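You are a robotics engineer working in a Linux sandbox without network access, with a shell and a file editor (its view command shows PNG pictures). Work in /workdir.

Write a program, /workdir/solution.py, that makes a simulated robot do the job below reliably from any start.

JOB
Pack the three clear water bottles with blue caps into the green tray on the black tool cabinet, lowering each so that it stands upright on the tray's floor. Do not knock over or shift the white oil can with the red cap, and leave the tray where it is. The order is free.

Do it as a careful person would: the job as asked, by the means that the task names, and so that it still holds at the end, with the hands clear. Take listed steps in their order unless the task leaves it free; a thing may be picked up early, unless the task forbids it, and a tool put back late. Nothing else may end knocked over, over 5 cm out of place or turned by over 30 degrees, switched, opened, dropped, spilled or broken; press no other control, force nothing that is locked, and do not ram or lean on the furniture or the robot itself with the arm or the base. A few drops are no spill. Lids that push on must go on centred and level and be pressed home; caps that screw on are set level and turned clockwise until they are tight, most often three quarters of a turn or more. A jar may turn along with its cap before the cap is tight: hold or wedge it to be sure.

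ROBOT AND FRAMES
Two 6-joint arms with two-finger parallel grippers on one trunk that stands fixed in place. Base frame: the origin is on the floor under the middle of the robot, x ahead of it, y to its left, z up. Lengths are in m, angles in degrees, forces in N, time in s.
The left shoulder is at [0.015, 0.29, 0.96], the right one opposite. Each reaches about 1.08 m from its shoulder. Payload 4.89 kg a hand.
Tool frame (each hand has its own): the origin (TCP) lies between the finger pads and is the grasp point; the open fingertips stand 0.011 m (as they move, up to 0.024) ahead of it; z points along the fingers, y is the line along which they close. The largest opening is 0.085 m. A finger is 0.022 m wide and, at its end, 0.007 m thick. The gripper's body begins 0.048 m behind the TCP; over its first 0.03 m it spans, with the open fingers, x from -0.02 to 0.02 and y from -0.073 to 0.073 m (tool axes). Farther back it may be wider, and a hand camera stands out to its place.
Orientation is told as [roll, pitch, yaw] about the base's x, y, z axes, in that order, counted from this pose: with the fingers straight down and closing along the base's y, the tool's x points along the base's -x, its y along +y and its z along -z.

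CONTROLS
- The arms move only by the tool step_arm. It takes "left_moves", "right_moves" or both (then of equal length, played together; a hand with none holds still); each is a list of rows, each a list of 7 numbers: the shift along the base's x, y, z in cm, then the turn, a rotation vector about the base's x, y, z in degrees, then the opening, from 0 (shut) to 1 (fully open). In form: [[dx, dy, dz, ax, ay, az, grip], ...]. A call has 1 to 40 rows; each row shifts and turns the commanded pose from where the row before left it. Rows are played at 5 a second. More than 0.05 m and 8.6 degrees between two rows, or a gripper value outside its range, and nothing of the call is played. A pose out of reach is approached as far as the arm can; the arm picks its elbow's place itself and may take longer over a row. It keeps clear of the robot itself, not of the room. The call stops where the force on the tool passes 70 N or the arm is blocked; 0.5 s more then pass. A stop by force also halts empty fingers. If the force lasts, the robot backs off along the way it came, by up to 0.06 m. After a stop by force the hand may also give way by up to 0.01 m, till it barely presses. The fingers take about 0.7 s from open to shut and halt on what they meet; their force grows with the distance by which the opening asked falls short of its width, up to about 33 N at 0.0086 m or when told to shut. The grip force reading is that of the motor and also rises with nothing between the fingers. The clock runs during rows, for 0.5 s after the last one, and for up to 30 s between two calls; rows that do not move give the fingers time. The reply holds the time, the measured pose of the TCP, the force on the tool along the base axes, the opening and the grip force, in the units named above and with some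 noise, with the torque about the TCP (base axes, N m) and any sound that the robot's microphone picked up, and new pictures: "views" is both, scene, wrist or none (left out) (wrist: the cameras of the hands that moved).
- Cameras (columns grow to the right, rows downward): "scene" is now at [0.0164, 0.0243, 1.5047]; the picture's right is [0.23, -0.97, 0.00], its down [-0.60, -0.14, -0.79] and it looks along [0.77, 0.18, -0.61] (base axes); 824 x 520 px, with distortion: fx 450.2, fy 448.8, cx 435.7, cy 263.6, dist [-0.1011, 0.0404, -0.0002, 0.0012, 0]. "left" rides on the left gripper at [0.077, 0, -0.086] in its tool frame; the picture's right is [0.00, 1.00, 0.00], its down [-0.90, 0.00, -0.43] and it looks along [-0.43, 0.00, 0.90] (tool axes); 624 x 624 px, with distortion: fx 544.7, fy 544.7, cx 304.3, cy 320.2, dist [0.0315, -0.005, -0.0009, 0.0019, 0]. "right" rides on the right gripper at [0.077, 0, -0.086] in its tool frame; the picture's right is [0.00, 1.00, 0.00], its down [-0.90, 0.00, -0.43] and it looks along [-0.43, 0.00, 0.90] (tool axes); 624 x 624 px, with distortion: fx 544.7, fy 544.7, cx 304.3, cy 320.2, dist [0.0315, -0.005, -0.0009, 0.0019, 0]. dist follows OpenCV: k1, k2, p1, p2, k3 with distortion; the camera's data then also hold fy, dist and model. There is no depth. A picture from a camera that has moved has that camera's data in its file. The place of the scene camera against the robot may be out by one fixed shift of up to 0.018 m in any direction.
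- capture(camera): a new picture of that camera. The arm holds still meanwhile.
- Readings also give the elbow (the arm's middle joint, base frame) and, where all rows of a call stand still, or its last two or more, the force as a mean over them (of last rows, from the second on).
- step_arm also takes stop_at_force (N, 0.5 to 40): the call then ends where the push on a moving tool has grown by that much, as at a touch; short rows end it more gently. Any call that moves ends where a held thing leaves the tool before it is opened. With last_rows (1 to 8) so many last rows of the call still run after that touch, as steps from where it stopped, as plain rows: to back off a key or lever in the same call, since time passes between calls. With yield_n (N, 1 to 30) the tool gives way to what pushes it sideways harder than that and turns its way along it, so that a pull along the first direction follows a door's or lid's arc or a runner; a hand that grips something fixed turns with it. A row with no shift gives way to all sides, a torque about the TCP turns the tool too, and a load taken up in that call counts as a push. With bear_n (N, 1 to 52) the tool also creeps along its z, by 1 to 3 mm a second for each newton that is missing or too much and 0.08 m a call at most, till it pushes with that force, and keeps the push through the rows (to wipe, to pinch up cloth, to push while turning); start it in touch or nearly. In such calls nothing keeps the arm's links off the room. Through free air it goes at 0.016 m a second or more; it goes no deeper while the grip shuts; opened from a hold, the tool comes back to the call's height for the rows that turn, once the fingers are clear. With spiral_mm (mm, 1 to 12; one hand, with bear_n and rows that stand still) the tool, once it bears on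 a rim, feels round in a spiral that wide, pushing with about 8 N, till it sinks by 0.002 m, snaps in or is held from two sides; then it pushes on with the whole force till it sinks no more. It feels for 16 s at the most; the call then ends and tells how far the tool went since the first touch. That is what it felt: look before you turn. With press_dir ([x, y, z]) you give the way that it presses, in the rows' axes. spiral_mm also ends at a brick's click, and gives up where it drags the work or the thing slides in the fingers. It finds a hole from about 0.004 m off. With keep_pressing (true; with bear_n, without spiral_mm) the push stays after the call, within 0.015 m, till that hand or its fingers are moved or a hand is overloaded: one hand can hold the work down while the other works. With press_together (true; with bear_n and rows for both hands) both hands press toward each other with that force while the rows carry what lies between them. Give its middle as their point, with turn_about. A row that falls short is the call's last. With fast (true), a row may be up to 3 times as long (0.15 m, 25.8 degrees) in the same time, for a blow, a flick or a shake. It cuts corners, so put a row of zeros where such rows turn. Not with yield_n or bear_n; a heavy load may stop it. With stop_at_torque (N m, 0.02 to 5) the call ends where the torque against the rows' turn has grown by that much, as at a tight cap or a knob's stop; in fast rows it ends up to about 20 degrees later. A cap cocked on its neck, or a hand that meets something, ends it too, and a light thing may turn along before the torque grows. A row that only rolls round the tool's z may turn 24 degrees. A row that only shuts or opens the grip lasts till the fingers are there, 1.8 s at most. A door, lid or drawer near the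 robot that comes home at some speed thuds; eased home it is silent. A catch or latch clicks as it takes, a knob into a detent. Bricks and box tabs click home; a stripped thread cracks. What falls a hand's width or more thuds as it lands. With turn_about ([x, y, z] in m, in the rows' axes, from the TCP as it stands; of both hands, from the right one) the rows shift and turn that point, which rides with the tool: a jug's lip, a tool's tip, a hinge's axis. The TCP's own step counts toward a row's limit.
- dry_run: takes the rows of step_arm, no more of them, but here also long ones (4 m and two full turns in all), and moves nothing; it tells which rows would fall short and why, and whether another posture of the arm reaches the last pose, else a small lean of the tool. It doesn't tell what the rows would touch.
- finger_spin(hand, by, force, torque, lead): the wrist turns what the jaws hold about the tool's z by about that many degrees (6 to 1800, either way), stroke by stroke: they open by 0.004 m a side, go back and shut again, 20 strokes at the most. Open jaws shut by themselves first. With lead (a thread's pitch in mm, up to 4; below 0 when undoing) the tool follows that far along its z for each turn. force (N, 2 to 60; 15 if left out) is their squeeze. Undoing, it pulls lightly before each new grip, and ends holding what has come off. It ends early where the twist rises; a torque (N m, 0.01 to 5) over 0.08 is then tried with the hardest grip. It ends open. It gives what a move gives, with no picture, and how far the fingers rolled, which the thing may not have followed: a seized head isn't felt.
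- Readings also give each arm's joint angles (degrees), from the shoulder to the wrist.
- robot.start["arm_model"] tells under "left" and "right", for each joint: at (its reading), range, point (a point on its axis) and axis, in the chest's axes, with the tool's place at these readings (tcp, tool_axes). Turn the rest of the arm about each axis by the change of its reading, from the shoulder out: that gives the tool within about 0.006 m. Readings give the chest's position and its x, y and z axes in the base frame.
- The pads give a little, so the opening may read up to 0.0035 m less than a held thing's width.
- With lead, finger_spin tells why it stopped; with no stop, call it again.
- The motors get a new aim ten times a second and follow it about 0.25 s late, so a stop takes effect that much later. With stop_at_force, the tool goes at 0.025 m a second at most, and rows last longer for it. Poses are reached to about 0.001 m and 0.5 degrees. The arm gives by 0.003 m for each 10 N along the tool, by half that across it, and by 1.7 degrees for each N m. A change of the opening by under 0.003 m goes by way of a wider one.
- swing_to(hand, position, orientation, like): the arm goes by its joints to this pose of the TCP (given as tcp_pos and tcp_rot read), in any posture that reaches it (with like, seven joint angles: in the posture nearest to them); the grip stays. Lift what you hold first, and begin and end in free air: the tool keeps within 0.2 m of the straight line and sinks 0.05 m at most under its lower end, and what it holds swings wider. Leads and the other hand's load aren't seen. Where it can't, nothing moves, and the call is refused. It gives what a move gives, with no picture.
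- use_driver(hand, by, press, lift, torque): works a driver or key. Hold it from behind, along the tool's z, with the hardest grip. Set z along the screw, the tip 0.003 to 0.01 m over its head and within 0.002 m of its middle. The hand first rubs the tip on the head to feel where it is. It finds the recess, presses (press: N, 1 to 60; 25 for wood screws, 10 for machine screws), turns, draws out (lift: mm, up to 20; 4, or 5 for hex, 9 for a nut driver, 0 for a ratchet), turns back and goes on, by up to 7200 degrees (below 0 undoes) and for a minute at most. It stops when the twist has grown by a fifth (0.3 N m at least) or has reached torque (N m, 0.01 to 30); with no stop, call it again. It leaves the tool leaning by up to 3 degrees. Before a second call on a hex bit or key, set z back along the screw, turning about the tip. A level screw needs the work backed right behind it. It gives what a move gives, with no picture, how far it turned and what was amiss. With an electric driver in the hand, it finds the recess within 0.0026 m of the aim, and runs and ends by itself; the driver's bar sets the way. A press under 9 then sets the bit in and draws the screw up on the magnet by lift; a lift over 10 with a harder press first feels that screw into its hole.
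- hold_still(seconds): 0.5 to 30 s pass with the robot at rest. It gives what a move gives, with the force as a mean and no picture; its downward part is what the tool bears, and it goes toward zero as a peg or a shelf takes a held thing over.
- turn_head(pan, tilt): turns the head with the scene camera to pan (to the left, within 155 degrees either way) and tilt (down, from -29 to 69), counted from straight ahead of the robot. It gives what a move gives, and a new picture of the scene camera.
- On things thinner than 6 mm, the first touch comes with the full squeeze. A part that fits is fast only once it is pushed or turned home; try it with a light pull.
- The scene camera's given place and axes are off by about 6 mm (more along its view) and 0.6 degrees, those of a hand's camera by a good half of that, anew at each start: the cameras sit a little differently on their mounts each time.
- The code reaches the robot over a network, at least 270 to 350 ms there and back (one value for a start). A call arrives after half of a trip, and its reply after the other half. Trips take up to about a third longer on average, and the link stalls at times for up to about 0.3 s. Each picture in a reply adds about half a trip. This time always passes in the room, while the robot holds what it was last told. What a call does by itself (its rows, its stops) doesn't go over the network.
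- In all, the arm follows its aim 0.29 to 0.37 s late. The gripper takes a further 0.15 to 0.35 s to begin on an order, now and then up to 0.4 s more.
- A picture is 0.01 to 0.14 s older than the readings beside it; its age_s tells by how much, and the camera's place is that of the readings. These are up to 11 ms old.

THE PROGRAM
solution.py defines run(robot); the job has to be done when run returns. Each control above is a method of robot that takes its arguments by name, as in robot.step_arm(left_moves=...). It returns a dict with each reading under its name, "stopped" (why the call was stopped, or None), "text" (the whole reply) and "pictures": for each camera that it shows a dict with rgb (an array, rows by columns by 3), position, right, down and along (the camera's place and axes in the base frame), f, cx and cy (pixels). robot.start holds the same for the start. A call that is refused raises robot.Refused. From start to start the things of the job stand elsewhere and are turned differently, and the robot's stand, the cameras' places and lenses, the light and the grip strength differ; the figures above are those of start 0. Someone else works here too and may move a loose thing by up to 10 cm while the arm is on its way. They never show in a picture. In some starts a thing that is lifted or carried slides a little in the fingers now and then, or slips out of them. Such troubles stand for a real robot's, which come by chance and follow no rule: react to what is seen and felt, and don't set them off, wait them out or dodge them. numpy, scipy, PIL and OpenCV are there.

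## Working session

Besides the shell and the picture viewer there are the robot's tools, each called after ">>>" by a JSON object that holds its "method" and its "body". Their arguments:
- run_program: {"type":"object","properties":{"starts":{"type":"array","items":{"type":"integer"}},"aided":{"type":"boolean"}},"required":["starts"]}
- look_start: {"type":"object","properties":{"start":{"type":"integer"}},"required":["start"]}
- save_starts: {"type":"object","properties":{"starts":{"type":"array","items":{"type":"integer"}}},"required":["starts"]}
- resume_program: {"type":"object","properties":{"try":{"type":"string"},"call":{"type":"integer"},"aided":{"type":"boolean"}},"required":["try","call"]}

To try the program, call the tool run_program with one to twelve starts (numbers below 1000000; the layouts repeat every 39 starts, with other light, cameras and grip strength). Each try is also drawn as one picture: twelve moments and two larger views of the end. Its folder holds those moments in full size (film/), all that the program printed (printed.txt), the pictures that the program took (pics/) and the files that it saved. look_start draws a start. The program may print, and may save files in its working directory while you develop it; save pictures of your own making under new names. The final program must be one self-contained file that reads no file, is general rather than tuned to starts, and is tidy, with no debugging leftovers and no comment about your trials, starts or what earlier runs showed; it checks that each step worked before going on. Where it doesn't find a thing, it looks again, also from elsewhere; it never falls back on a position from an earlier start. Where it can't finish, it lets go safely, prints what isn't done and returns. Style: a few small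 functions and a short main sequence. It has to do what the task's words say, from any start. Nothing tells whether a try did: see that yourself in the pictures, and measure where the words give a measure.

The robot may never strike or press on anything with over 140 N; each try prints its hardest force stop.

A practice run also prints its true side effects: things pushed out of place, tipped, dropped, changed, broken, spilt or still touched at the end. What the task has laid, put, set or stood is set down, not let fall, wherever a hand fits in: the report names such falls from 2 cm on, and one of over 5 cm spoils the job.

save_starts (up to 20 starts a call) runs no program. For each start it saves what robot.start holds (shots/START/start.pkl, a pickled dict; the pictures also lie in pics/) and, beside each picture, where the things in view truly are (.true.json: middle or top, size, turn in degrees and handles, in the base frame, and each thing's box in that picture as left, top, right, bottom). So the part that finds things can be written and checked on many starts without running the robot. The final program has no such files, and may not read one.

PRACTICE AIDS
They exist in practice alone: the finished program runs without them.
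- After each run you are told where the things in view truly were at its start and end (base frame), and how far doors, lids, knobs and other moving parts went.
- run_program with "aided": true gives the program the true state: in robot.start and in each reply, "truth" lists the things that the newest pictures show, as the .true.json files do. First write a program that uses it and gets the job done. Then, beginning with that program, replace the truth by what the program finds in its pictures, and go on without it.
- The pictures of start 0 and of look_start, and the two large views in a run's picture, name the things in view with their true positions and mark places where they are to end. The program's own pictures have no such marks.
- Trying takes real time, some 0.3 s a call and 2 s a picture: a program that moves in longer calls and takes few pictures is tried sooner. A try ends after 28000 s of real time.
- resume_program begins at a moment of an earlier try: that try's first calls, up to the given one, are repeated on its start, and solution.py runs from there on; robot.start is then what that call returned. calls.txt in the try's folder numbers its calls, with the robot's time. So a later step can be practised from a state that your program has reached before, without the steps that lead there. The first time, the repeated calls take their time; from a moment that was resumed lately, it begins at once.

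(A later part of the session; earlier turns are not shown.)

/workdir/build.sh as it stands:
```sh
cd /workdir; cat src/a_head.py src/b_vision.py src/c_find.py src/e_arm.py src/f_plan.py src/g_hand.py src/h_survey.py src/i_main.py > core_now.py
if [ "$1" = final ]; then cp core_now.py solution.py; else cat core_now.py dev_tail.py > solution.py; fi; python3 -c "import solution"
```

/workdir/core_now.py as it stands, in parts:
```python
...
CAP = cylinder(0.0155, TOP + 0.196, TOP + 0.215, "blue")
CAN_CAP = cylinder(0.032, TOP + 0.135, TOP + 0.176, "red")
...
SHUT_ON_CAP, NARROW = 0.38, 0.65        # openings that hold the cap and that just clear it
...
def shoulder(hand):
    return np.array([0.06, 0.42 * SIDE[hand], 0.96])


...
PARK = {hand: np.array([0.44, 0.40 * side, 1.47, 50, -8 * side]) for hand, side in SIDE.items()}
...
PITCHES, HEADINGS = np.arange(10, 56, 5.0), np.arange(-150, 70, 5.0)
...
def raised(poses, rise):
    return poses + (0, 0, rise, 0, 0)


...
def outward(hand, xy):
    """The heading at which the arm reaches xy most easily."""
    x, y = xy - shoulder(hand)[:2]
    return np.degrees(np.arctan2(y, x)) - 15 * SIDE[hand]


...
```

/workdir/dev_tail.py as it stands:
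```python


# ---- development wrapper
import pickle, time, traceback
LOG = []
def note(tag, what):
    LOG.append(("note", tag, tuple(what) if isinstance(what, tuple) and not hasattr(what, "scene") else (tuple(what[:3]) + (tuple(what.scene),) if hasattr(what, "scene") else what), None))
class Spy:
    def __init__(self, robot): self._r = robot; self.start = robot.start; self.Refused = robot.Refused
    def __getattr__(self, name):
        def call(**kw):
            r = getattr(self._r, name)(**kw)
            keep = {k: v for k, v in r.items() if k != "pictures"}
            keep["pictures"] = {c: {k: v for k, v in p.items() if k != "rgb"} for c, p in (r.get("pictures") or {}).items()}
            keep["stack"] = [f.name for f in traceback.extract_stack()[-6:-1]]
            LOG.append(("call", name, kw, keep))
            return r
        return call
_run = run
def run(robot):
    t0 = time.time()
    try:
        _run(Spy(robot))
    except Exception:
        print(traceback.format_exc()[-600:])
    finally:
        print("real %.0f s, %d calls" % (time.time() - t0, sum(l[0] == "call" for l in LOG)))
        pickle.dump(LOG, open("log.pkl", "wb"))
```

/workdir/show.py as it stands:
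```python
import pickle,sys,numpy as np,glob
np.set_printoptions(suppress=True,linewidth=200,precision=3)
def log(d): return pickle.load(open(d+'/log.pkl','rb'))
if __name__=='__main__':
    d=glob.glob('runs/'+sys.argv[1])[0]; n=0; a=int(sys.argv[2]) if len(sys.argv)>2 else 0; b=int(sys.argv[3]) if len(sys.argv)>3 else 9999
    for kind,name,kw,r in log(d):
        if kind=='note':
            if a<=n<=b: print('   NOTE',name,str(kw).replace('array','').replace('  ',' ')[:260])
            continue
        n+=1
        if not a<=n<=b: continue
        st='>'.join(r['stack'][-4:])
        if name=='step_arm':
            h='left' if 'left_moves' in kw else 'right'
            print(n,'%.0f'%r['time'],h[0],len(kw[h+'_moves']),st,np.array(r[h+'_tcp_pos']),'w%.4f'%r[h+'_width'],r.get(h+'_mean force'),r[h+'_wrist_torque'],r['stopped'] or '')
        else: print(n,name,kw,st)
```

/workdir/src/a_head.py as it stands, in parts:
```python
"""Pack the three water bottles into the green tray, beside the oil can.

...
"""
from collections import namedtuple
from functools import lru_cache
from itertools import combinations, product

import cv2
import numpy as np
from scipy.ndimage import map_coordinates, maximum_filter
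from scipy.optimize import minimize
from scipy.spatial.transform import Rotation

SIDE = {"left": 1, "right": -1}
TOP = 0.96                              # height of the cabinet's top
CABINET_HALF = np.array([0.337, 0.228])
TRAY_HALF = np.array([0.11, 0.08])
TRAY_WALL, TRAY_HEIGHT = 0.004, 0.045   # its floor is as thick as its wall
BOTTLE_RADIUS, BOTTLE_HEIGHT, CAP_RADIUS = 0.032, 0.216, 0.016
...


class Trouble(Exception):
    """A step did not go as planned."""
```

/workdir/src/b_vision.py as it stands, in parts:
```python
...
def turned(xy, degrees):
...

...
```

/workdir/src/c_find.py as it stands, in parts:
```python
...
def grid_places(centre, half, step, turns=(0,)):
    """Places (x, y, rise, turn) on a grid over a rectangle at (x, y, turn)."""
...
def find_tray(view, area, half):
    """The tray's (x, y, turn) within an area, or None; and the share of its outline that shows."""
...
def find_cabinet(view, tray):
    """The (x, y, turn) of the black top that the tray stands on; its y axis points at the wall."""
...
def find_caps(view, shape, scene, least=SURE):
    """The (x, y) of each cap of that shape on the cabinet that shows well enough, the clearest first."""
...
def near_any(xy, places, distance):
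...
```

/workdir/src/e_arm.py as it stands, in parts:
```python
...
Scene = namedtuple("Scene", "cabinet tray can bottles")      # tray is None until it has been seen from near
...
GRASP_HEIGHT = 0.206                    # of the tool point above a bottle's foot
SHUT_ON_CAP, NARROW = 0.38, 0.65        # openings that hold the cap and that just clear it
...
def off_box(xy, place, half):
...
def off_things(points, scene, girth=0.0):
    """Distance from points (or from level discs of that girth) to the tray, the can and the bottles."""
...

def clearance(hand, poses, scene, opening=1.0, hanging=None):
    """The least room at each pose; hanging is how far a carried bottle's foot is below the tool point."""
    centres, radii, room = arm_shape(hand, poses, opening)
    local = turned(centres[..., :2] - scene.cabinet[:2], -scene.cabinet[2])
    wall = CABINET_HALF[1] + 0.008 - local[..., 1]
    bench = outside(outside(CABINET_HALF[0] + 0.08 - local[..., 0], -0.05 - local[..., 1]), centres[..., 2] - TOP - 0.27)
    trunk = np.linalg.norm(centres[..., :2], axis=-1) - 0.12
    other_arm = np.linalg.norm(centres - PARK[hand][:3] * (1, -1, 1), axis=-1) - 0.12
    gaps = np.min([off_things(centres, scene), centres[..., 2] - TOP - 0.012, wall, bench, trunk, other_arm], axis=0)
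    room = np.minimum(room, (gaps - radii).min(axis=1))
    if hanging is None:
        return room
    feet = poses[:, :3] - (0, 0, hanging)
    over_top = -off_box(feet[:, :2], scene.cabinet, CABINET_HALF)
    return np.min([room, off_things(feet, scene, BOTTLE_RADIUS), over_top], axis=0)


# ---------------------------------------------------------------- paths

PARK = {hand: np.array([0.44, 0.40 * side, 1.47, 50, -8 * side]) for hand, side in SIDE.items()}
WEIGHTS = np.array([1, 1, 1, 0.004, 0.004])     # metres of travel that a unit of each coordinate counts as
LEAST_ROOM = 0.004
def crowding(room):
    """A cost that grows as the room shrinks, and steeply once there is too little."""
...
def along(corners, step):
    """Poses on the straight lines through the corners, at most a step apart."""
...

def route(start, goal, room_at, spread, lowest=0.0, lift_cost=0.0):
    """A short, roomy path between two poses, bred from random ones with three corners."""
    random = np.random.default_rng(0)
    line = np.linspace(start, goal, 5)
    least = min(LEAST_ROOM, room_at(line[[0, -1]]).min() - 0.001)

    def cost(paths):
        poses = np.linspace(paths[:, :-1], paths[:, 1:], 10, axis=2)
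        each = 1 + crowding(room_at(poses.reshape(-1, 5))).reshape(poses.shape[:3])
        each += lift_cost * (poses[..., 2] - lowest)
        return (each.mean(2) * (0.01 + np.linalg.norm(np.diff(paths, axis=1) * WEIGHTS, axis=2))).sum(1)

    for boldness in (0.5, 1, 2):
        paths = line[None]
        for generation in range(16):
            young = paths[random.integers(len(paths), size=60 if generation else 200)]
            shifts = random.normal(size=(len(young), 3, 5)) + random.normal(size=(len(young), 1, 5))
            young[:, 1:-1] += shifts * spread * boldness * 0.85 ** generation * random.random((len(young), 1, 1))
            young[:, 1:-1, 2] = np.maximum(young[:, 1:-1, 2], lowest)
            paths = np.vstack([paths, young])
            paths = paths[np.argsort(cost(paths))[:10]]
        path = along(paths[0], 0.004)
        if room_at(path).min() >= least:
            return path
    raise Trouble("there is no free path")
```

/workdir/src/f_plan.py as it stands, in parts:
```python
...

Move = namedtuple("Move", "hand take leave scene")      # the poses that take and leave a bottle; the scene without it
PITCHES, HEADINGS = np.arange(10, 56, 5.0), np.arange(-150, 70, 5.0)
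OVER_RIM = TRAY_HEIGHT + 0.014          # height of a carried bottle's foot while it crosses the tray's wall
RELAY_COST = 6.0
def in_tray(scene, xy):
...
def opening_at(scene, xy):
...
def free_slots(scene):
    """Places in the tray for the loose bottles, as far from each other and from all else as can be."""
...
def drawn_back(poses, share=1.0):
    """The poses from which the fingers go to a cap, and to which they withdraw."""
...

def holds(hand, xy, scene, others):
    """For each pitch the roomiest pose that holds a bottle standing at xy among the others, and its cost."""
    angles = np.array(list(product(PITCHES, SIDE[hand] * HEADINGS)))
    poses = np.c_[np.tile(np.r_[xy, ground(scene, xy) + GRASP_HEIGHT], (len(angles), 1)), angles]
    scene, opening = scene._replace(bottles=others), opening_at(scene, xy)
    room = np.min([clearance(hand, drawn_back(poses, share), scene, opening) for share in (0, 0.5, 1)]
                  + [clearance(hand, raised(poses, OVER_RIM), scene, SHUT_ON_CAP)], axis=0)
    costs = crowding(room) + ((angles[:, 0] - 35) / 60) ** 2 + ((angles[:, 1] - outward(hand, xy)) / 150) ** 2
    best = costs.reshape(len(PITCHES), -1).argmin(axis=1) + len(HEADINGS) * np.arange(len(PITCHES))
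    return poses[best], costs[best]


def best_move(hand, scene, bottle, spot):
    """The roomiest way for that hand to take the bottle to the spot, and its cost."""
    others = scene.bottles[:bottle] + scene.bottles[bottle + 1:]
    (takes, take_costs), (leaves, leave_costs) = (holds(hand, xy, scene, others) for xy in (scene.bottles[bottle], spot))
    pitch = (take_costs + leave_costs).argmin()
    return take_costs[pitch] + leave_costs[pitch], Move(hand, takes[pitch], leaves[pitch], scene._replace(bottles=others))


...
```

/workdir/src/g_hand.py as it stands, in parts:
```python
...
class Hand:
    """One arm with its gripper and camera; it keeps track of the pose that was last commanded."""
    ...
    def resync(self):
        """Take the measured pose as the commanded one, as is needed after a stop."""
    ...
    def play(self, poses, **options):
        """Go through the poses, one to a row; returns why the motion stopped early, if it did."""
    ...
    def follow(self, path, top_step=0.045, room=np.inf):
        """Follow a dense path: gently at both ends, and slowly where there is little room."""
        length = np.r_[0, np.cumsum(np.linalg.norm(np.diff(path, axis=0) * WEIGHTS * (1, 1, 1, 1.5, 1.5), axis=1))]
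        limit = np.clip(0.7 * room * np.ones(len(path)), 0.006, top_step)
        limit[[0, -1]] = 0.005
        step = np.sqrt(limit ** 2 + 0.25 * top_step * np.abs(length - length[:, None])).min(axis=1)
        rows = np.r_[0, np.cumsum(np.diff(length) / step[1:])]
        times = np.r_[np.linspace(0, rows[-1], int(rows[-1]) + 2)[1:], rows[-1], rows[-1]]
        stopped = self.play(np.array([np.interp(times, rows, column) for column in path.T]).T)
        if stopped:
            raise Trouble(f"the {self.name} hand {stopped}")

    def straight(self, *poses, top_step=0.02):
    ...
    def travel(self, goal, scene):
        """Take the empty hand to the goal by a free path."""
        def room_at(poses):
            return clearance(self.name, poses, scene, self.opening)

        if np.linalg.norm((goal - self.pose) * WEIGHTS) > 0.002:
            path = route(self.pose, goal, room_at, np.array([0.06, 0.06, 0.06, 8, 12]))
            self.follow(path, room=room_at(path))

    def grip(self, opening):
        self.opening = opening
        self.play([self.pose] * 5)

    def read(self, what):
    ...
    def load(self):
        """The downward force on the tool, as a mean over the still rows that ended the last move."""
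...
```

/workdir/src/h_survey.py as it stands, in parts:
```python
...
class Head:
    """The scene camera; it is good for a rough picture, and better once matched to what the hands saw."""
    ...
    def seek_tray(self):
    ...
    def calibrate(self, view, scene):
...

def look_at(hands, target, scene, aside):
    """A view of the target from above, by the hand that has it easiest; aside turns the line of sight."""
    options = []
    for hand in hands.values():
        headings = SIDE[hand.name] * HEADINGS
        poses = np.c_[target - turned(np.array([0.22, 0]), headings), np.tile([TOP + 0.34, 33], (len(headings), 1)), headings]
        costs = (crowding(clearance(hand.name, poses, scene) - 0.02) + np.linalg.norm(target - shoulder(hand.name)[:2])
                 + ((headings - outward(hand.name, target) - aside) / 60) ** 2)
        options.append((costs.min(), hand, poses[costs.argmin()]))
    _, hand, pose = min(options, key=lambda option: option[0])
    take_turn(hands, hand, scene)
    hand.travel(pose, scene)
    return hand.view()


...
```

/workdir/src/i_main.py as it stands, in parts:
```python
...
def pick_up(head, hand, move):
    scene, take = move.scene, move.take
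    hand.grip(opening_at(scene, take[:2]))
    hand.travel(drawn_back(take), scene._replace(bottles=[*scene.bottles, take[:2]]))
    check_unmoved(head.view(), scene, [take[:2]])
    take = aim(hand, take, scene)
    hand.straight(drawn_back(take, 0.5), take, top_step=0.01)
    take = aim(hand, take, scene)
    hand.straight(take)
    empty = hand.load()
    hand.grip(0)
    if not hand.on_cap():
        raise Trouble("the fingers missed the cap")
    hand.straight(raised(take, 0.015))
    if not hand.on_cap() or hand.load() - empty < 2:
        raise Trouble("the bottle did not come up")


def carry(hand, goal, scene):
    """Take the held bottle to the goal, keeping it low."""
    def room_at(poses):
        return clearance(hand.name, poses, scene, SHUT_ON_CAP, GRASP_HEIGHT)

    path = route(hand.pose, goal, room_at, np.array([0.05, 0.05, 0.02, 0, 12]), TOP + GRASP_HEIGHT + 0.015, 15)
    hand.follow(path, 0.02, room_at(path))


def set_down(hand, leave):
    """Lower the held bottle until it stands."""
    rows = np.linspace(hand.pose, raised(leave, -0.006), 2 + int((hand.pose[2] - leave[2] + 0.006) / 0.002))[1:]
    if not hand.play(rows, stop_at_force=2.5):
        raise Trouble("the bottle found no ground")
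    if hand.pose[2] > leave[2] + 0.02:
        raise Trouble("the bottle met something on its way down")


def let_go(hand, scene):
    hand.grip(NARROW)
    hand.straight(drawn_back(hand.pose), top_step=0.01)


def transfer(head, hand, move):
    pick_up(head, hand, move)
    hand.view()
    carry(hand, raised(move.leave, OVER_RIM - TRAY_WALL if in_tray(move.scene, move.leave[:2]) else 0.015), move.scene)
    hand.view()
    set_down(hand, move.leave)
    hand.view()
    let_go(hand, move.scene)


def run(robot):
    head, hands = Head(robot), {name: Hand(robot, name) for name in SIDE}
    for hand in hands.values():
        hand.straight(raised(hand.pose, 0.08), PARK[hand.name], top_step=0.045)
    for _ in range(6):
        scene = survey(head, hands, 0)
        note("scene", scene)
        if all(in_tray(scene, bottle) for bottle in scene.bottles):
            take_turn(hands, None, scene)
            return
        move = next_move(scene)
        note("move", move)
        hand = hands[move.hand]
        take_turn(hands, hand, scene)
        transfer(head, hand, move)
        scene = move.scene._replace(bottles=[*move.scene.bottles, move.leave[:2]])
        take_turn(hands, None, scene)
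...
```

```bash
cd /workdir && python3 - <<'E'
s=open('src/a_head.py').read()
s=s.replace('''from scipy.ndimage import map_coordinates, maximum_filter
from scipy.optimize import minimize
from scipy.spatial.transform import Rotation
''','''from scipy.ndimage import map_coordinates
from scipy.optimize import minimize
from scipy.sparse import csr_matrix
from scipy.sparse.csgraph import dijkstra
from scipy.spatial import cKDTree
from scipy.spatial.transform import Rotation
''')
open('src/a_head.py','w').write(s)

s=open('src/e_arm.py').read()
s=s.replace("wall = CABINET_HALF[1] + 0.008 - local[..., 1]","wall = CABINET_HALF[1] + 0.02 - local[..., 1]")
s=s.replace('''def clearance(hand, poses, scene, opening=1.0, hanging=None):
    """The least room at each pose; hanging is how far a carried bottle's foot is below the tool point."""''','''def foot_room(feet, scene):
    """The room round a carried bottle's foot, which is to stay above the cabinet."""
    return np.minimum(off_things(feet, scene, BOTTLE_RADIUS), -off_box(feet[:, :2], scene.cabinet, CABINET_HALF))


def clearance(hand, poses, scene, opening=1.0):
    """The least room that the arm has at each pose."""''')
i=s.index("    room = np.minimum(room, (gaps - radii)"); j=s.index("\n\n# ---------------------------------------------------------------- paths")
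s=s[:i]+"    return np.minimum(room, (gaps - radii).min(axis=1))\n"+s[j:]
i=s.index("def route(")
s=s[:i]+'''def route(draft, room_at, spread, lowest=0.0, lift_cost=0.0):
    """A short and roomy path, bred from a draft by shifting its inner corners at random."""
    random = np.random.default_rng(0)
    least = min(LEAST_ROOM, room_at(draft[[0, -1]]).min() - 0.001)

    def cost(paths):
        poses = np.linspace(paths[:, :-1], paths[:, 1:], 8, axis=2)
        each = 1 + crowding(room_at(poses.reshape(-1, 5))).reshape(poses.shape[:3]) + lift_cost * (poses[..., 2] - lowest)
        return (each.mean(2) * (0.01 + np.linalg.norm(np.diff(paths, axis=1) * WEIGHTS, axis=2))).sum(1)

    for boldness in (0.5, 1, 2):
        paths, costs = draft[None], cost(draft[None])
        for generation in range(16):
            young = paths[random.integers(len(paths), size=50)]
            shifts = random.normal(size=young.shape) * random.integers(2, size=young.shape) + random.normal(size=(50, 1, 5))
            young[:, 1:-1] += shifts[:, 1:-1] * spread * boldness * 0.88 ** generation * random.random((50, 1, 5)) ** 2
            young[:, 1:-1, 2] = np.maximum(young[:, 1:-1, 2], lowest)
            paths, costs = np.vstack([paths, young]), np.r_[costs, cost(young)]
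            fittest = np.argsort(costs)[:5]
            paths, costs = paths[fittest], costs[fittest]
        path = along(paths[0], 0.004)
        if room_at(path).min() >= least:
            return path
    raise Trouble("there is no free path")
'''
open('src/e_arm.py','w').write(s)

s=open('src/g_hand.py').read()
s=s.replace("route(self.pose, goal, room_at, np.array([0.06, 0.06, 0.06, 8, 12]))","route(np.linspace(self.pose, goal, 5), room_at, np.array([0.1, 0.1, 0.12, 12, 20]))")
s=s.replace('''        if stopped:
            raise Trouble(f"the {self.name} hand {stopped}")
''','''        if stopped or np.linalg.norm(self.read("tcp_pos") - self.position) > 0.006:
            self.resync()
            raise Trouble(f"the {self.name} hand {stopped or 'fell short of its goal'}")
''')
open('src/g_hand.py','w').write(s)

s=open('src/f_plan.py').read()
i=s.index("def best_move(")
s=s[:i]+'''def foot_way(scene, start, goal):
    """The cheapest track between two points for a bottle carried above the tray's wall, and its cost."""
    points = np.vstack([start, goal, grid_places(scene.cabinet, CABINET_HALF, 0.007)[:, :2]])
    toll = 1 + crowding(foot_room(np.c_[points, np.full(len(points), TOP + 0.1)], scene))
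    pairs = cKDTree(points).query_pairs(0.016, output_type="ndarray").T
    lengths = np.linalg.norm(points[pairs[0]] - points[pairs[1]], axis=1) + 1e-6
    graph = csr_matrix((lengths * toll[pairs].mean(axis=0), pairs), shape=(len(points),) * 2)
    costs, onward = dijkstra(graph, directed=False, indices=1, return_predecessors=True)
    track = [0]
    while track[-1] != 1:
        track.append(onward[track[-1]])
    return points[track], 2 * costs[0]


def carrying_path(hand, take, leave, scene):
    """A low path for the held bottle, from just above the pose take to just above the pose leave."""
    def room_at(poses):
        return np.minimum(clearance(hand, poses, scene, SHUT_ON_CAP), foot_room(poses[:, :3] - (0, 0, GRASP_HEIGHT), scene))

    track, _ = foot_way(scene, take[:2], leave[:2])
    draft = np.linspace(take, leave, 8)
    draft[:, :2] = track[np.linspace(0, len(track) - 1, 8).round().astype(int)]
    by_tray = off_box(draft[:, :2], scene.tray, TRAY_HALF) < BOTTLE_RADIUS + np.r_[0.005, np.full(6, 0.06), 0.005]
    draft[:, 2] = TOP + GRASP_HEIGHT + np.where(by_tray, OVER_RIM, LIFT)
    path = route(draft, room_at, np.array([0.02, 0.02, 0.015, 0, 20]), TOP + GRASP_HEIGHT + LIFT, 40)
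    return path, room_at(path)


def best_holds(hand, scene, start, goal):
    """The cost of the roomiest poses that take a bottle at start and leave it at goal, and these poses."""
    (takes, take_costs), (leaves, leave_costs) = holds(hand, start, scene), holds(hand, goal, scene)
    pitch = (take_costs + leave_costs).argmin()
    return take_costs[pitch] + leave_costs[pitch], takes[pitch], leaves[pitch]


def relays(scene, start, slot):
    """Hands and free spots on the cabinet by way of which a bottle can get to its slot, the best first."""
    spots = grid_places(scene.cabinet, CABINET_HALF - 0.07, 0.075)[:, :2]
    options = []
    for spot in spots[foot_room(np.c_[spots, np.full(len(spots), TOP)], scene) > 0.025]:
        onward = min(best_holds(hand, scene, spot, slot)[0] for hand in SIDE) + foot_way(scene, spot, slot)[1]
        options += [(best_holds(hand, scene, start, spot)[0] + foot_way(scene, start, spot)[1] + onward, hand, spot)
                    for hand in SIDE]
    return [option[1:] for option in sorted(options, key=lambda option: option[0])[:3]]


def first_steps(scene, places):
    """Ways to begin filling the slots, by the cost of the whole job: (cost, bottle, slot, hand or None for a relay)."""
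    def among(others):
        return scene._replace(bottles=[places[k] for k in others])

    @lru_cache(None)
    def hold_costs(place, others):
        return np.array([holds(hand, places[place], among(others))[1] for hand in SIDE])

    @lru_cache(None)
    def steps(taken):
        options = []
        for bottle, slot in product(taken, range(len(scene.bottles), len(places))):
            if slot not in taken and not in_tray(scene, places[bottle]):
                others = taken - {bottle}
                take, leave = hold_costs(bottle, others), hold_costs(slot, others)
                rest = 0.98 * min((option[0] for option in steps(others | {slot})), default=0)
                rest += foot_way(among(others), places[bottle], places[slot])[1]
                options += [(rest + cost.min(), bottle, slot, hand) for hand, cost in zip(SIDE, take + leave)]
                options.append((rest + take.min() + leave.min() + RELAY_COST, bottle, slot, None))
        return sorted(options, key=lambda option: option[0])

    return steps(frozenset(range(len(scene.bottles))))


def next_move(scene):
    """The best first step that the arm has room for all the way."""
    places = [*scene.bottles, *free_slots(scene)]
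    for _, bottle, slot, direct in first_steps(scene, places):
        rest = scene._replace(bottles=scene.bottles[:bottle] + scene.bottles[bottle + 1:])
        for hand, goal in [(direct, places[slot])] if direct else relays(rest, places[bottle], places[slot]):
            cost, take, leave = best_holds(hand, rest, places[bottle], goal)
            with suppress(Trouble):
                if cost < crowding(LEAST_ROOM):
                    return Move(hand, take, leave, *carrying_path(hand, take, leave, rest), rest)
    raise Trouble("no hand has room to move a bottle")
'''
s=s.replace('''Move = namedtuple("Move", "hand take leave scene")      # the poses that take and leave a bottle; the scene without it''','''Move = namedtuple("Move", "hand take leave path room scene")        # its scene lacks the bottle that is moved''')
s=s.replace('''OVER_RIM = TRAY_HEIGHT + 0.014          # height of a carried bottle's foot while it crosses the tray's wall''','''LIFT, OVER_RIM = 0.015, 0.059           # height of a carried bottle's foot: in the open, and over the tray's wall''')
s=s.replace("def holds(hand, xy, scene, others):","def holds(hand, xy, scene):").replace("standing at xy among the others","standing at xy")
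s=s.replace("    scene, opening = scene._replace(bottles=others), opening_at(scene, xy)\n","").replace("drawn_back(poses, share), scene, opening)","drawn_back(poses, share), scene, opening_at(scene, xy))")
open('src/f_plan.py','w').write(s)
s=open('src/a_head.py').read()
s=s.replace("from functools import","from contextlib import suppress\nfrom functools import")
open('src/a_head.py','w').write(s)
E
cat > t_p.py <<'E'
from load import *
import sys
exec(''.join(open('src/'+f).read() for f in('a_head.py','b_vision.py','c_find.py','e_arm.py','f_plan.py')))
Ls=pickle.load(open('layouts.pkl','rb'))
from show import log
for d in glob.glob('runs/007_*'):
    s=int(d.split('start')[1]); cab=[l[2] for l in log(d) if l[0]=='note'][0][0].copy(); cab[:2]+=turned(np.array([0,.008]),cab[2]); Ls[s]=(cab,)+Ls[s][1:]
for s in [int(a) for a in sys.argv[1:]] or range(39):
    cab,tray,B=Ls[s]; scene=Scene(cab,tray,tray[:2]+turned(np.array([-.06,-.03]),tray[2]),list(B))
    t0=time.time(); txt=''
    try:
      for r in range(6):
        if all(in_tray(scene,b) for b in scene.bottles): break
        m=next_move(scene); L=np.linalg.norm(np.diff(m.path[:,:2],axis=0),axis=1); hi=L[m.path[1:,2]>1.166+.05].sum()
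        txt+='| %s%s p%d h%4d %4d L%.2f hi%.2f z%.3f r%2.0f '%(m.hand[0],' ' if in_tray(scene,m.leave[:2]) else 'R',m.take[3],m.take[4],m.leave[4],L.sum(),hi,m.path[:,2].max()-1.166,1000*m.room.min())
        scene=m.scene._replace(bottles=[*m.scene.bottles,m.leave[:2]])
    except Trouble as e: txt+=str(e)
    print('%2d'%s,txt,'%.0fs'%(time.time()-t0),flush=True)
E
export OMP_NUM_THREADS=1; (python3 t_p.py $(seq 0 19) > v/p1.txt 2>&1 &) ; python3 t_p.py $(seq 20 38) > v/p2.txt 2>&1; sleep 30; cat v/p1.txt v/p2.txt
```

```text
 0 | l  p45 h -20  -45 L0.41 hi0.23 z0.074 r11 | r  p35 h  35   50 L0.22 hi0.13 z0.070 r14 | l  p35 h -35  -60 L0.16 hi0.12 z0.071 r12  16s
 1 | r  p40 h   0   30 L0.25 hi0.14 z0.070 r14 | l  p35 h -95  -80 L0.19 hi0.17 z0.069 r11 | r  p50 h  70  -10 L0.31 hi0.28 z0.075 r12  18s
 2 | l  p45 h -35  -50 L0.20 hi0.18 z0.073 r14 | r  p55 h  40   35 L0.12 hi0.11 z0.068 r12 | l  p40 h -15  -50 L0.26 hi0.14 z0.068 r11  20s
 3 | l  p45 h -50  -40 L0.28 hi0.24 z0.069 r11 | r  p35 h  40   50 L0.23 hi0.14 z0.068 r14 | l  p35 h -30  -60 L0.20 hi0.12 z0.070 r12  21s
 4 | r  p30 h  40   50 L0.30 hi0.14 z0.068 r11 | l  p35 h -25  -45 L0.17 hi0.15 z0.073 r12 | r  p40 h  55   45 L0.20 hi0.12 z0.069 r12  21s
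 5 | l  p45 h -50  -35 L0.17 hi0.15 z0.072 r14 | r  p35 h  50   55 L0.17 hi0.13 z0.067 r12 | r  p35 h  45   80 L0.25 hi0.21 z0.072 r11  21s
 6 | l  p45 h  -5  -35 L0.30 hi0.15 z0.071 r14 | r  p35 h  45   40 L0.14 hi0.11 z0.069 r11 | l  p50 h -45  -25 L0.31 hi0.13 z0.069 r12  19s
 7 | r  p30 h  40   45 L0.24 hi0.20 z0.071 r11 | l  p45 h -15  -30 L0.25 hi0.12 z0.068 r12 | r  p35 h  60   35 L0.36 hi0.11 z0.068 r12  21s
 8 | l  p45 h -30  -45 L0.27 hi0.18 z0.069 r11 | r  p35 h  70   50 L0.28 hi0.15 z0.065 r12 | r  p35 h  40  105 L0.17 hi0.13 z0.068 r12  20s
 9 | r  p35 h  30   45 L0.30 hi0.15 z0.066 r11 | l  p45 h -15  -40 L0.24 hi0.10 z0.069 r12 | r  p40 h  70   40 L0.20 hi0.18 z0.072 r12  18s
10 | l  p35 h -20  -45 L0.19 hi0.16 z0.072 r14 | r  p40 h  30   40 L0.32 hi0.16 z0.069 r11 | l  p35 h -45  -25 L0.22 hi0.14 z0.069 r12  18s
11 | l  p40 h -20  -35 L0.38 hi0.17 z0.070 r14 | l  p40 h -20  -80 L0.18 hi0.14 z0.070 r12 | l  p35 h -40  -55 L0.28 hi0.16 z0.066 r11  19s
12 | l  p35 h -30  -25 L0.29 hi0.19 z0.071 r14 | r  p30 h  30   55 L0.37 hi0.12 z0.066 r12 | r  p40 h  60   50 L0.19 hi0.16 z0.072 r11  18s
13 | l  p35 h -45  -50 L0.28 hi0.20 z0.069 r11 | r  p35 h  30   40 L0.19 hi0.15 z0.068 r14 | l  p35 h -40  -70 L0.15 hi0.13 z0.068 r12  19s
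14 | l  p45 h  -5  -55 L0.33 hi0.22 z0.068 r11 | r  p35 h  40   65 L0.17 hi0.13 z0.069 r14 | l  p30 h -30  -40 L0.29 hi0.11 z0.069 r12  20s
15 | r  p35 h  35   70 L0.26 hi0.12 z0.068 r11 | l  p45 h -15  -25 L0.21 hi0.12 z0.070 r12 | r  p35 h  75   45 L0.30 hi0.15 z0.068 r12  17s
16 | r  p20 h  45   45 L0.25 hi0.12 z0.069 r11 | l  p40 h -20  -40 L0.36 hi0.16 z0.073 r12 | r  p40 h  50   40 L0.19 hi0.13 z0.068 r12  16s
17 | l  p45 h -75  -30 L0.25 hi0.23 z0.073 r11 | r  p20 h  30   50 L0.21 hi0.13 z0.067 r14 | r  p40 h  70   40 L0.26 hi0.12 z0.067 r12  20s
18 | l  p40 h -25  -45 L0.24 hi0.20 z0.074 r14 | l  p45 h -20  -95 L0.24 hi0.21 z0.071 r11 | l  p30 h -25  -60 L0.29 hi0.16 z0.065 r12  21s
19 | l  p35 h -30  -45 L0.22 hi0.11 z0.067 r14 | r  p40 h  65   50 L0.28 hi0.18 z0.070 r11 | r  p35 h  35   85 L0.17 hi0.11 z0.070 r12  18s
20 | l  p35 h -25  -30 L0.16 hi0.13 z0.069 r14 | r  p35 h  35   65 L0.24 hi0.15 z0.066 r12 | l  p30 h -40  -30 L0.35 hi0.14 z0.069 r11  18s
21 | l  p45 h -50  -30 L0.33 hi0.18 z0.070 r14 | l  p40 h -30  -20 L0.32 hi0.27 z0.071 r11 | r  p30 h  45   65 L0.25 hi0.17 z0.069 r12  20s
22 | l  p35 h -25  -20 L0.26 hi0.22 z0.070 r14 | l  p35 h -10  -40 L0.18 hi0.12 z0.068 r12 | r  p20 h  30   55 L0.51 hi0.27 z0.068 r11  22s
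23 | l  p45 h -15  -40 L0.24 hi0.11 z0.069 r14 | r  p35 h  35   45 L0.31 hi0.17 z0.069 r11 | l  p40 h -25  -30 L0.20 hi0.14 z0.067 r12  21s
24 | l  p35 h -15  -35 L0.24 hi0.15 z0.072 r14 | r  p20 h  55   45 L0.20 hi0.13 z0.069 r11 | l  p40 h -35  -25 L0.24 hi0.12 z0.068 r12  21s
25 | l  p35 h -25  -40 L0.29 hi0.20 z0.070 r14 | l  p35 h -45  -30 L0.24 hi0.11 z0.070 r12 | r  p35 h  40   40 L0.23 hi0.18 z0.070 r11  20s
26 | l  p35 h -40  -50 L0.20 hi0.18 z0.073 r14 | l  p40 h -25  -95 L0.32 hi0.21 z0.072 r11 | l  p20 h -40  -65 L0.46 hi0.39 z0.065 r12  18s
27 | l  p40 h -15  -40 L0.16 hi0.13 z0.070 r14 | r  p45 h  30   45 L0.30 hi0.17 z0.067 r11 | l  p40 h -55  -30 L0.18 hi0.14 z0.069 r12  19s
28 | l  p45 h -70  -30 L0.30 hi0.18 z0.069 r14 | l  p40 h -30  -20 L0.32 hi0.21 z0.067 r11 | r  p30 h  40   75 L0.31 hi0.16 z0.068 r12  19s
29 | l  p45 h -20  -65 L0.35 hi0.24 z0.070 r14 | r  p35 h  35   40 L0.25 hi0.16 z0.068 r12 | l  p40 h -30  -25 L0.18 hi0.15 z0.070 r11  20s
30 | r  p30 h  35   70 L0.24 hi0.12 z0.069 r11 | l  p35 h -20  -30 L0.18 hi0.15 z0.071 r12 | r  p35 h  45   60 L0.16 hi0.13 z0.068 r12  16s
31 | l  p45 h -55  -60 L0.16 hi0.12 z0.068 r11 | r  p35 h  75   60 L0.27 hi0.19 z0.070 r14 | l  p30 h -35  -50 L0.19 hi0.17 z0.067 r12  16s
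32 | l  p40 h -20  -60 L0.30 hi0.15 z0.070 r14 | r  p35 h  35   40 L0.24 hi0.19 z0.069 r12 | l  p25 h -35  -30 L0.20 hi0.17 z0.070 r11  19s
33 | r  p40 h  65   35 L0.30 hi0.21 z0.070 r11 | l  p35 h -25  -80 L0.26 hi0.16 z0.070 r12 | l  p20 h -35  -40 L0.44 hi0.30 z0.067 r12  20s
34 | l  p40 h -30  -60 L0.19 hi0.12 z0.068 r14 | l  p55 h  -5  -30 L0.27 hi0.11 z0.066 r11 | r  p30 h  80   40 L0.33 hi0.28 z0.071 r12  19s
35 | r  p20 h  40   70 L0.15 hi0.13 z0.069 r11 | r  p20 h  60   55 L0.38 hi0.26 z0.071 r14 | l  p30 h -35  -55 L0.23 hi0.10 z0.072 r12  19s
36 | l  p35 h -25  -35 L0.28 hi0.12 z0.068 r14 | r  p35 h  35   60 L0.29 hi0.11 z0.066 r12 | l  p30 h -50  -40 L0.22 hi0.19 z0.069 r11  17s
37 | l  p35 h -30  -35 L0.24 hi0.20 z0.071 r14 | r  p35 h  45   45 L0.25 hi0.12 z0.069 r11 | l  p40 h -40  -20 L0.17 hi0.12 z0.069 r12  18s
38 | l  p45 h -20  -60 L0.20 hi0.17 z0.070 r11 | r  p35 h  75   50 L0.20 hi0.17 z0.072 r14 | l  p40 h -35  -60 L0.23 hi0.11 z0.070 r12  22s
```

```bash
cd /workdir && python3 - <<'E'
s=open('src/h_survey.py').read()
i=s.index("def look_at(")
s=s[:i]+'''class Crew:
    """The head and both hands. Only one hand at a time leaves its parking place."""

    def __init__(self, robot):
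        self.head, self.hands, self.rough = Head(robot), {name: Hand(robot, name) for name in SIDE}, None
        for hand in self.hands.values():
            hand.straight(raised(hand.pose, 0.08), PARK[hand.name], top_step=0.045)

    def park(self, but=None):
        for hand in self.hands.values():
            if hand is not but:
                hand.travel(PARK[hand.name], self.rough)

    def look_at(self, target, aside):
        """A view of the target from above, by the hand that has it easiest; aside turns the line of sight."""
        options = []
        for name, hand in self.hands.items():
            headings = SIDE[name] * HEADINGS
            poses = np.c_[target - turned(np.array([0.22, 0]), headings), np.tile([TOP + 0.34, 33], (len(headings), 1)), headings]
            costs = (crowding(clearance(name, poses, self.rough) - 0.02) + np.linalg.norm(target - shoulder(name)[:2])
                     + ((headings - outward(name, target) - aside) / 60) ** 2)
            options.append((costs.min(), hand, poses[costs.argmin()]))
        _, hand, pose = min(options, key=lambda option: option[0])
        self.park(but=hand)
        hand.grip(1.0)
        hand.travel(pose, self.rough)
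        return hand.view()

    def survey(self, aside):
        """Where everything stands: roughly by the head's camera, then exactly by the hands'."""
        self.park()
        overview, tray = self.head.seek_tray()
        self.rough = Scene(find_cabinet(overview, tray), None, None, [])
        view = self.look_at(tray[:2], aside)
        tray, share = find_tray(view, tray, (0.2, 0.2))
        cans = find_caps(view, CAN_CAP, self.rough, 0.5)
        if share < 0.35 or not cans:
            raise Trouble("the tray and the can do not show clearly")
        scene = Scene(self.rough.cabinet, tray, cans[0], [])
        hints = [*find_caps(overview, CAP, scene, 0.3), *grid_places(scene.cabinet, (0.2, 0.1), 0.2)[:, :2]]
        while True:
            scene.bottles.extend(cap for cap in find_caps(view, CAP, scene) if not near_any(cap, scene.bottles, 0.04))
            hints = [hint for hint in hints if not near_any(hint, scene.bottles, 0.06)]
            if len(scene.bottles) >= 3 or not hints:
                break
            view = self.look_at(hints.pop(0), aside)
        self.head.calibrate(overview, scene)
        return scene._replace(cabinet=find_cabinet(overview, tray))
'''
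open('src/h_survey.py','w').write(s)
s=open('src/g_hand.py').read()
s=s.replace('''        self.opening = opening
        self.play([self.pose] * 5)
''','''        if opening != self.opening:
            self.opening = opening
            self.play([self.pose] * 5)
''')
open('src/g_hand.py','w').write(s)
s=open('src/i_main.py').read()
i=s.index("def carry(")
s=s[:i].replace("raised(take, 0.015)","raised(take, LIFT)")+'''def set_down(hand, leave):
    """Lower the held bottle until it stands."""
    rows = np.linspace(hand.pose, raised(leave, -0.006), 2 + int((hand.pose[2] - leave[2] + 0.006) / 0.002))[1:]
    if not hand.play(rows, stop_at_force=2.5):
        raise Trouble("the bottle found no ground")
    if hand.pose[2] > leave[2] + 0.02:
        raise Trouble("the bottle met something on its way down")


def let_go(hand):
    if hand.opening == 0:
        hand.grip(NARROW)
    hand.straight(drawn_back(hand.pose), top_step=0.01)


def transfer(crew, move):
    hand = crew.hands[move.hand]
    crew.park(but=hand)
    try:
        pick_up(crew.head, hand, move)
        hand.view()
        hand.follow(move.path, 0.02, move.room)
        hand.view()
        set_down(hand, move.leave)
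        hand.view()
    finally:
        if hand.pose[2] < TOP + GRASP_HEIGHT + 0.06 or hand.opening == 0:
            let_go(hand)


def run(robot):
    crew, troubles, packed = Crew(robot), 0, 0
    for _ in range(10):
        try:
            scene = crew.survey(aside=(0, 35, -35)[troubles % 3])
            packed = sum(in_tray(scene, bottle) for bottle in scene.bottles)
            if packed >= 3:
                break
            if packed == len(scene.bottles):
                raise Trouble("a bottle is missing")
            transfer(crew, next_move(scene))
        except Trouble as trouble:
            print(f"Looking again: {trouble}.")
            troubles += 1
    crew.park()
    if packed < 3:
        print(f"Not done: only {packed} of the three bottles stand in the tray.")
'''
open('src/i_main.py','w').write(s)
s=open('dev_tail.py').read()
i=s.index("def note("); j=s.index("class Spy")
s=s[:i]+'''_survey, _next = Crew.survey, next_move
def _s(self, *a, **k):
    r = _survey(self, *a, **k); LOG.append(("note", "scene", tuple(r), None)); return r
def next_move(*a, **k):
    r = _next(*a, **k); LOG.append(("note", "move", (r.hand, r.take, r.leave, tuple(r.scene)), r.path)); return r
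Crew.survey = _s
'''+s[j:]
s=s.replace('''        print("real %.0f s, %d calls" % (time.time() - t0, sum(l[0] == "call" for l in LOG)))\n''','')
open('dev_tail.py','w').write(s)
E
sh build.sh
```

```text
(no output)
```

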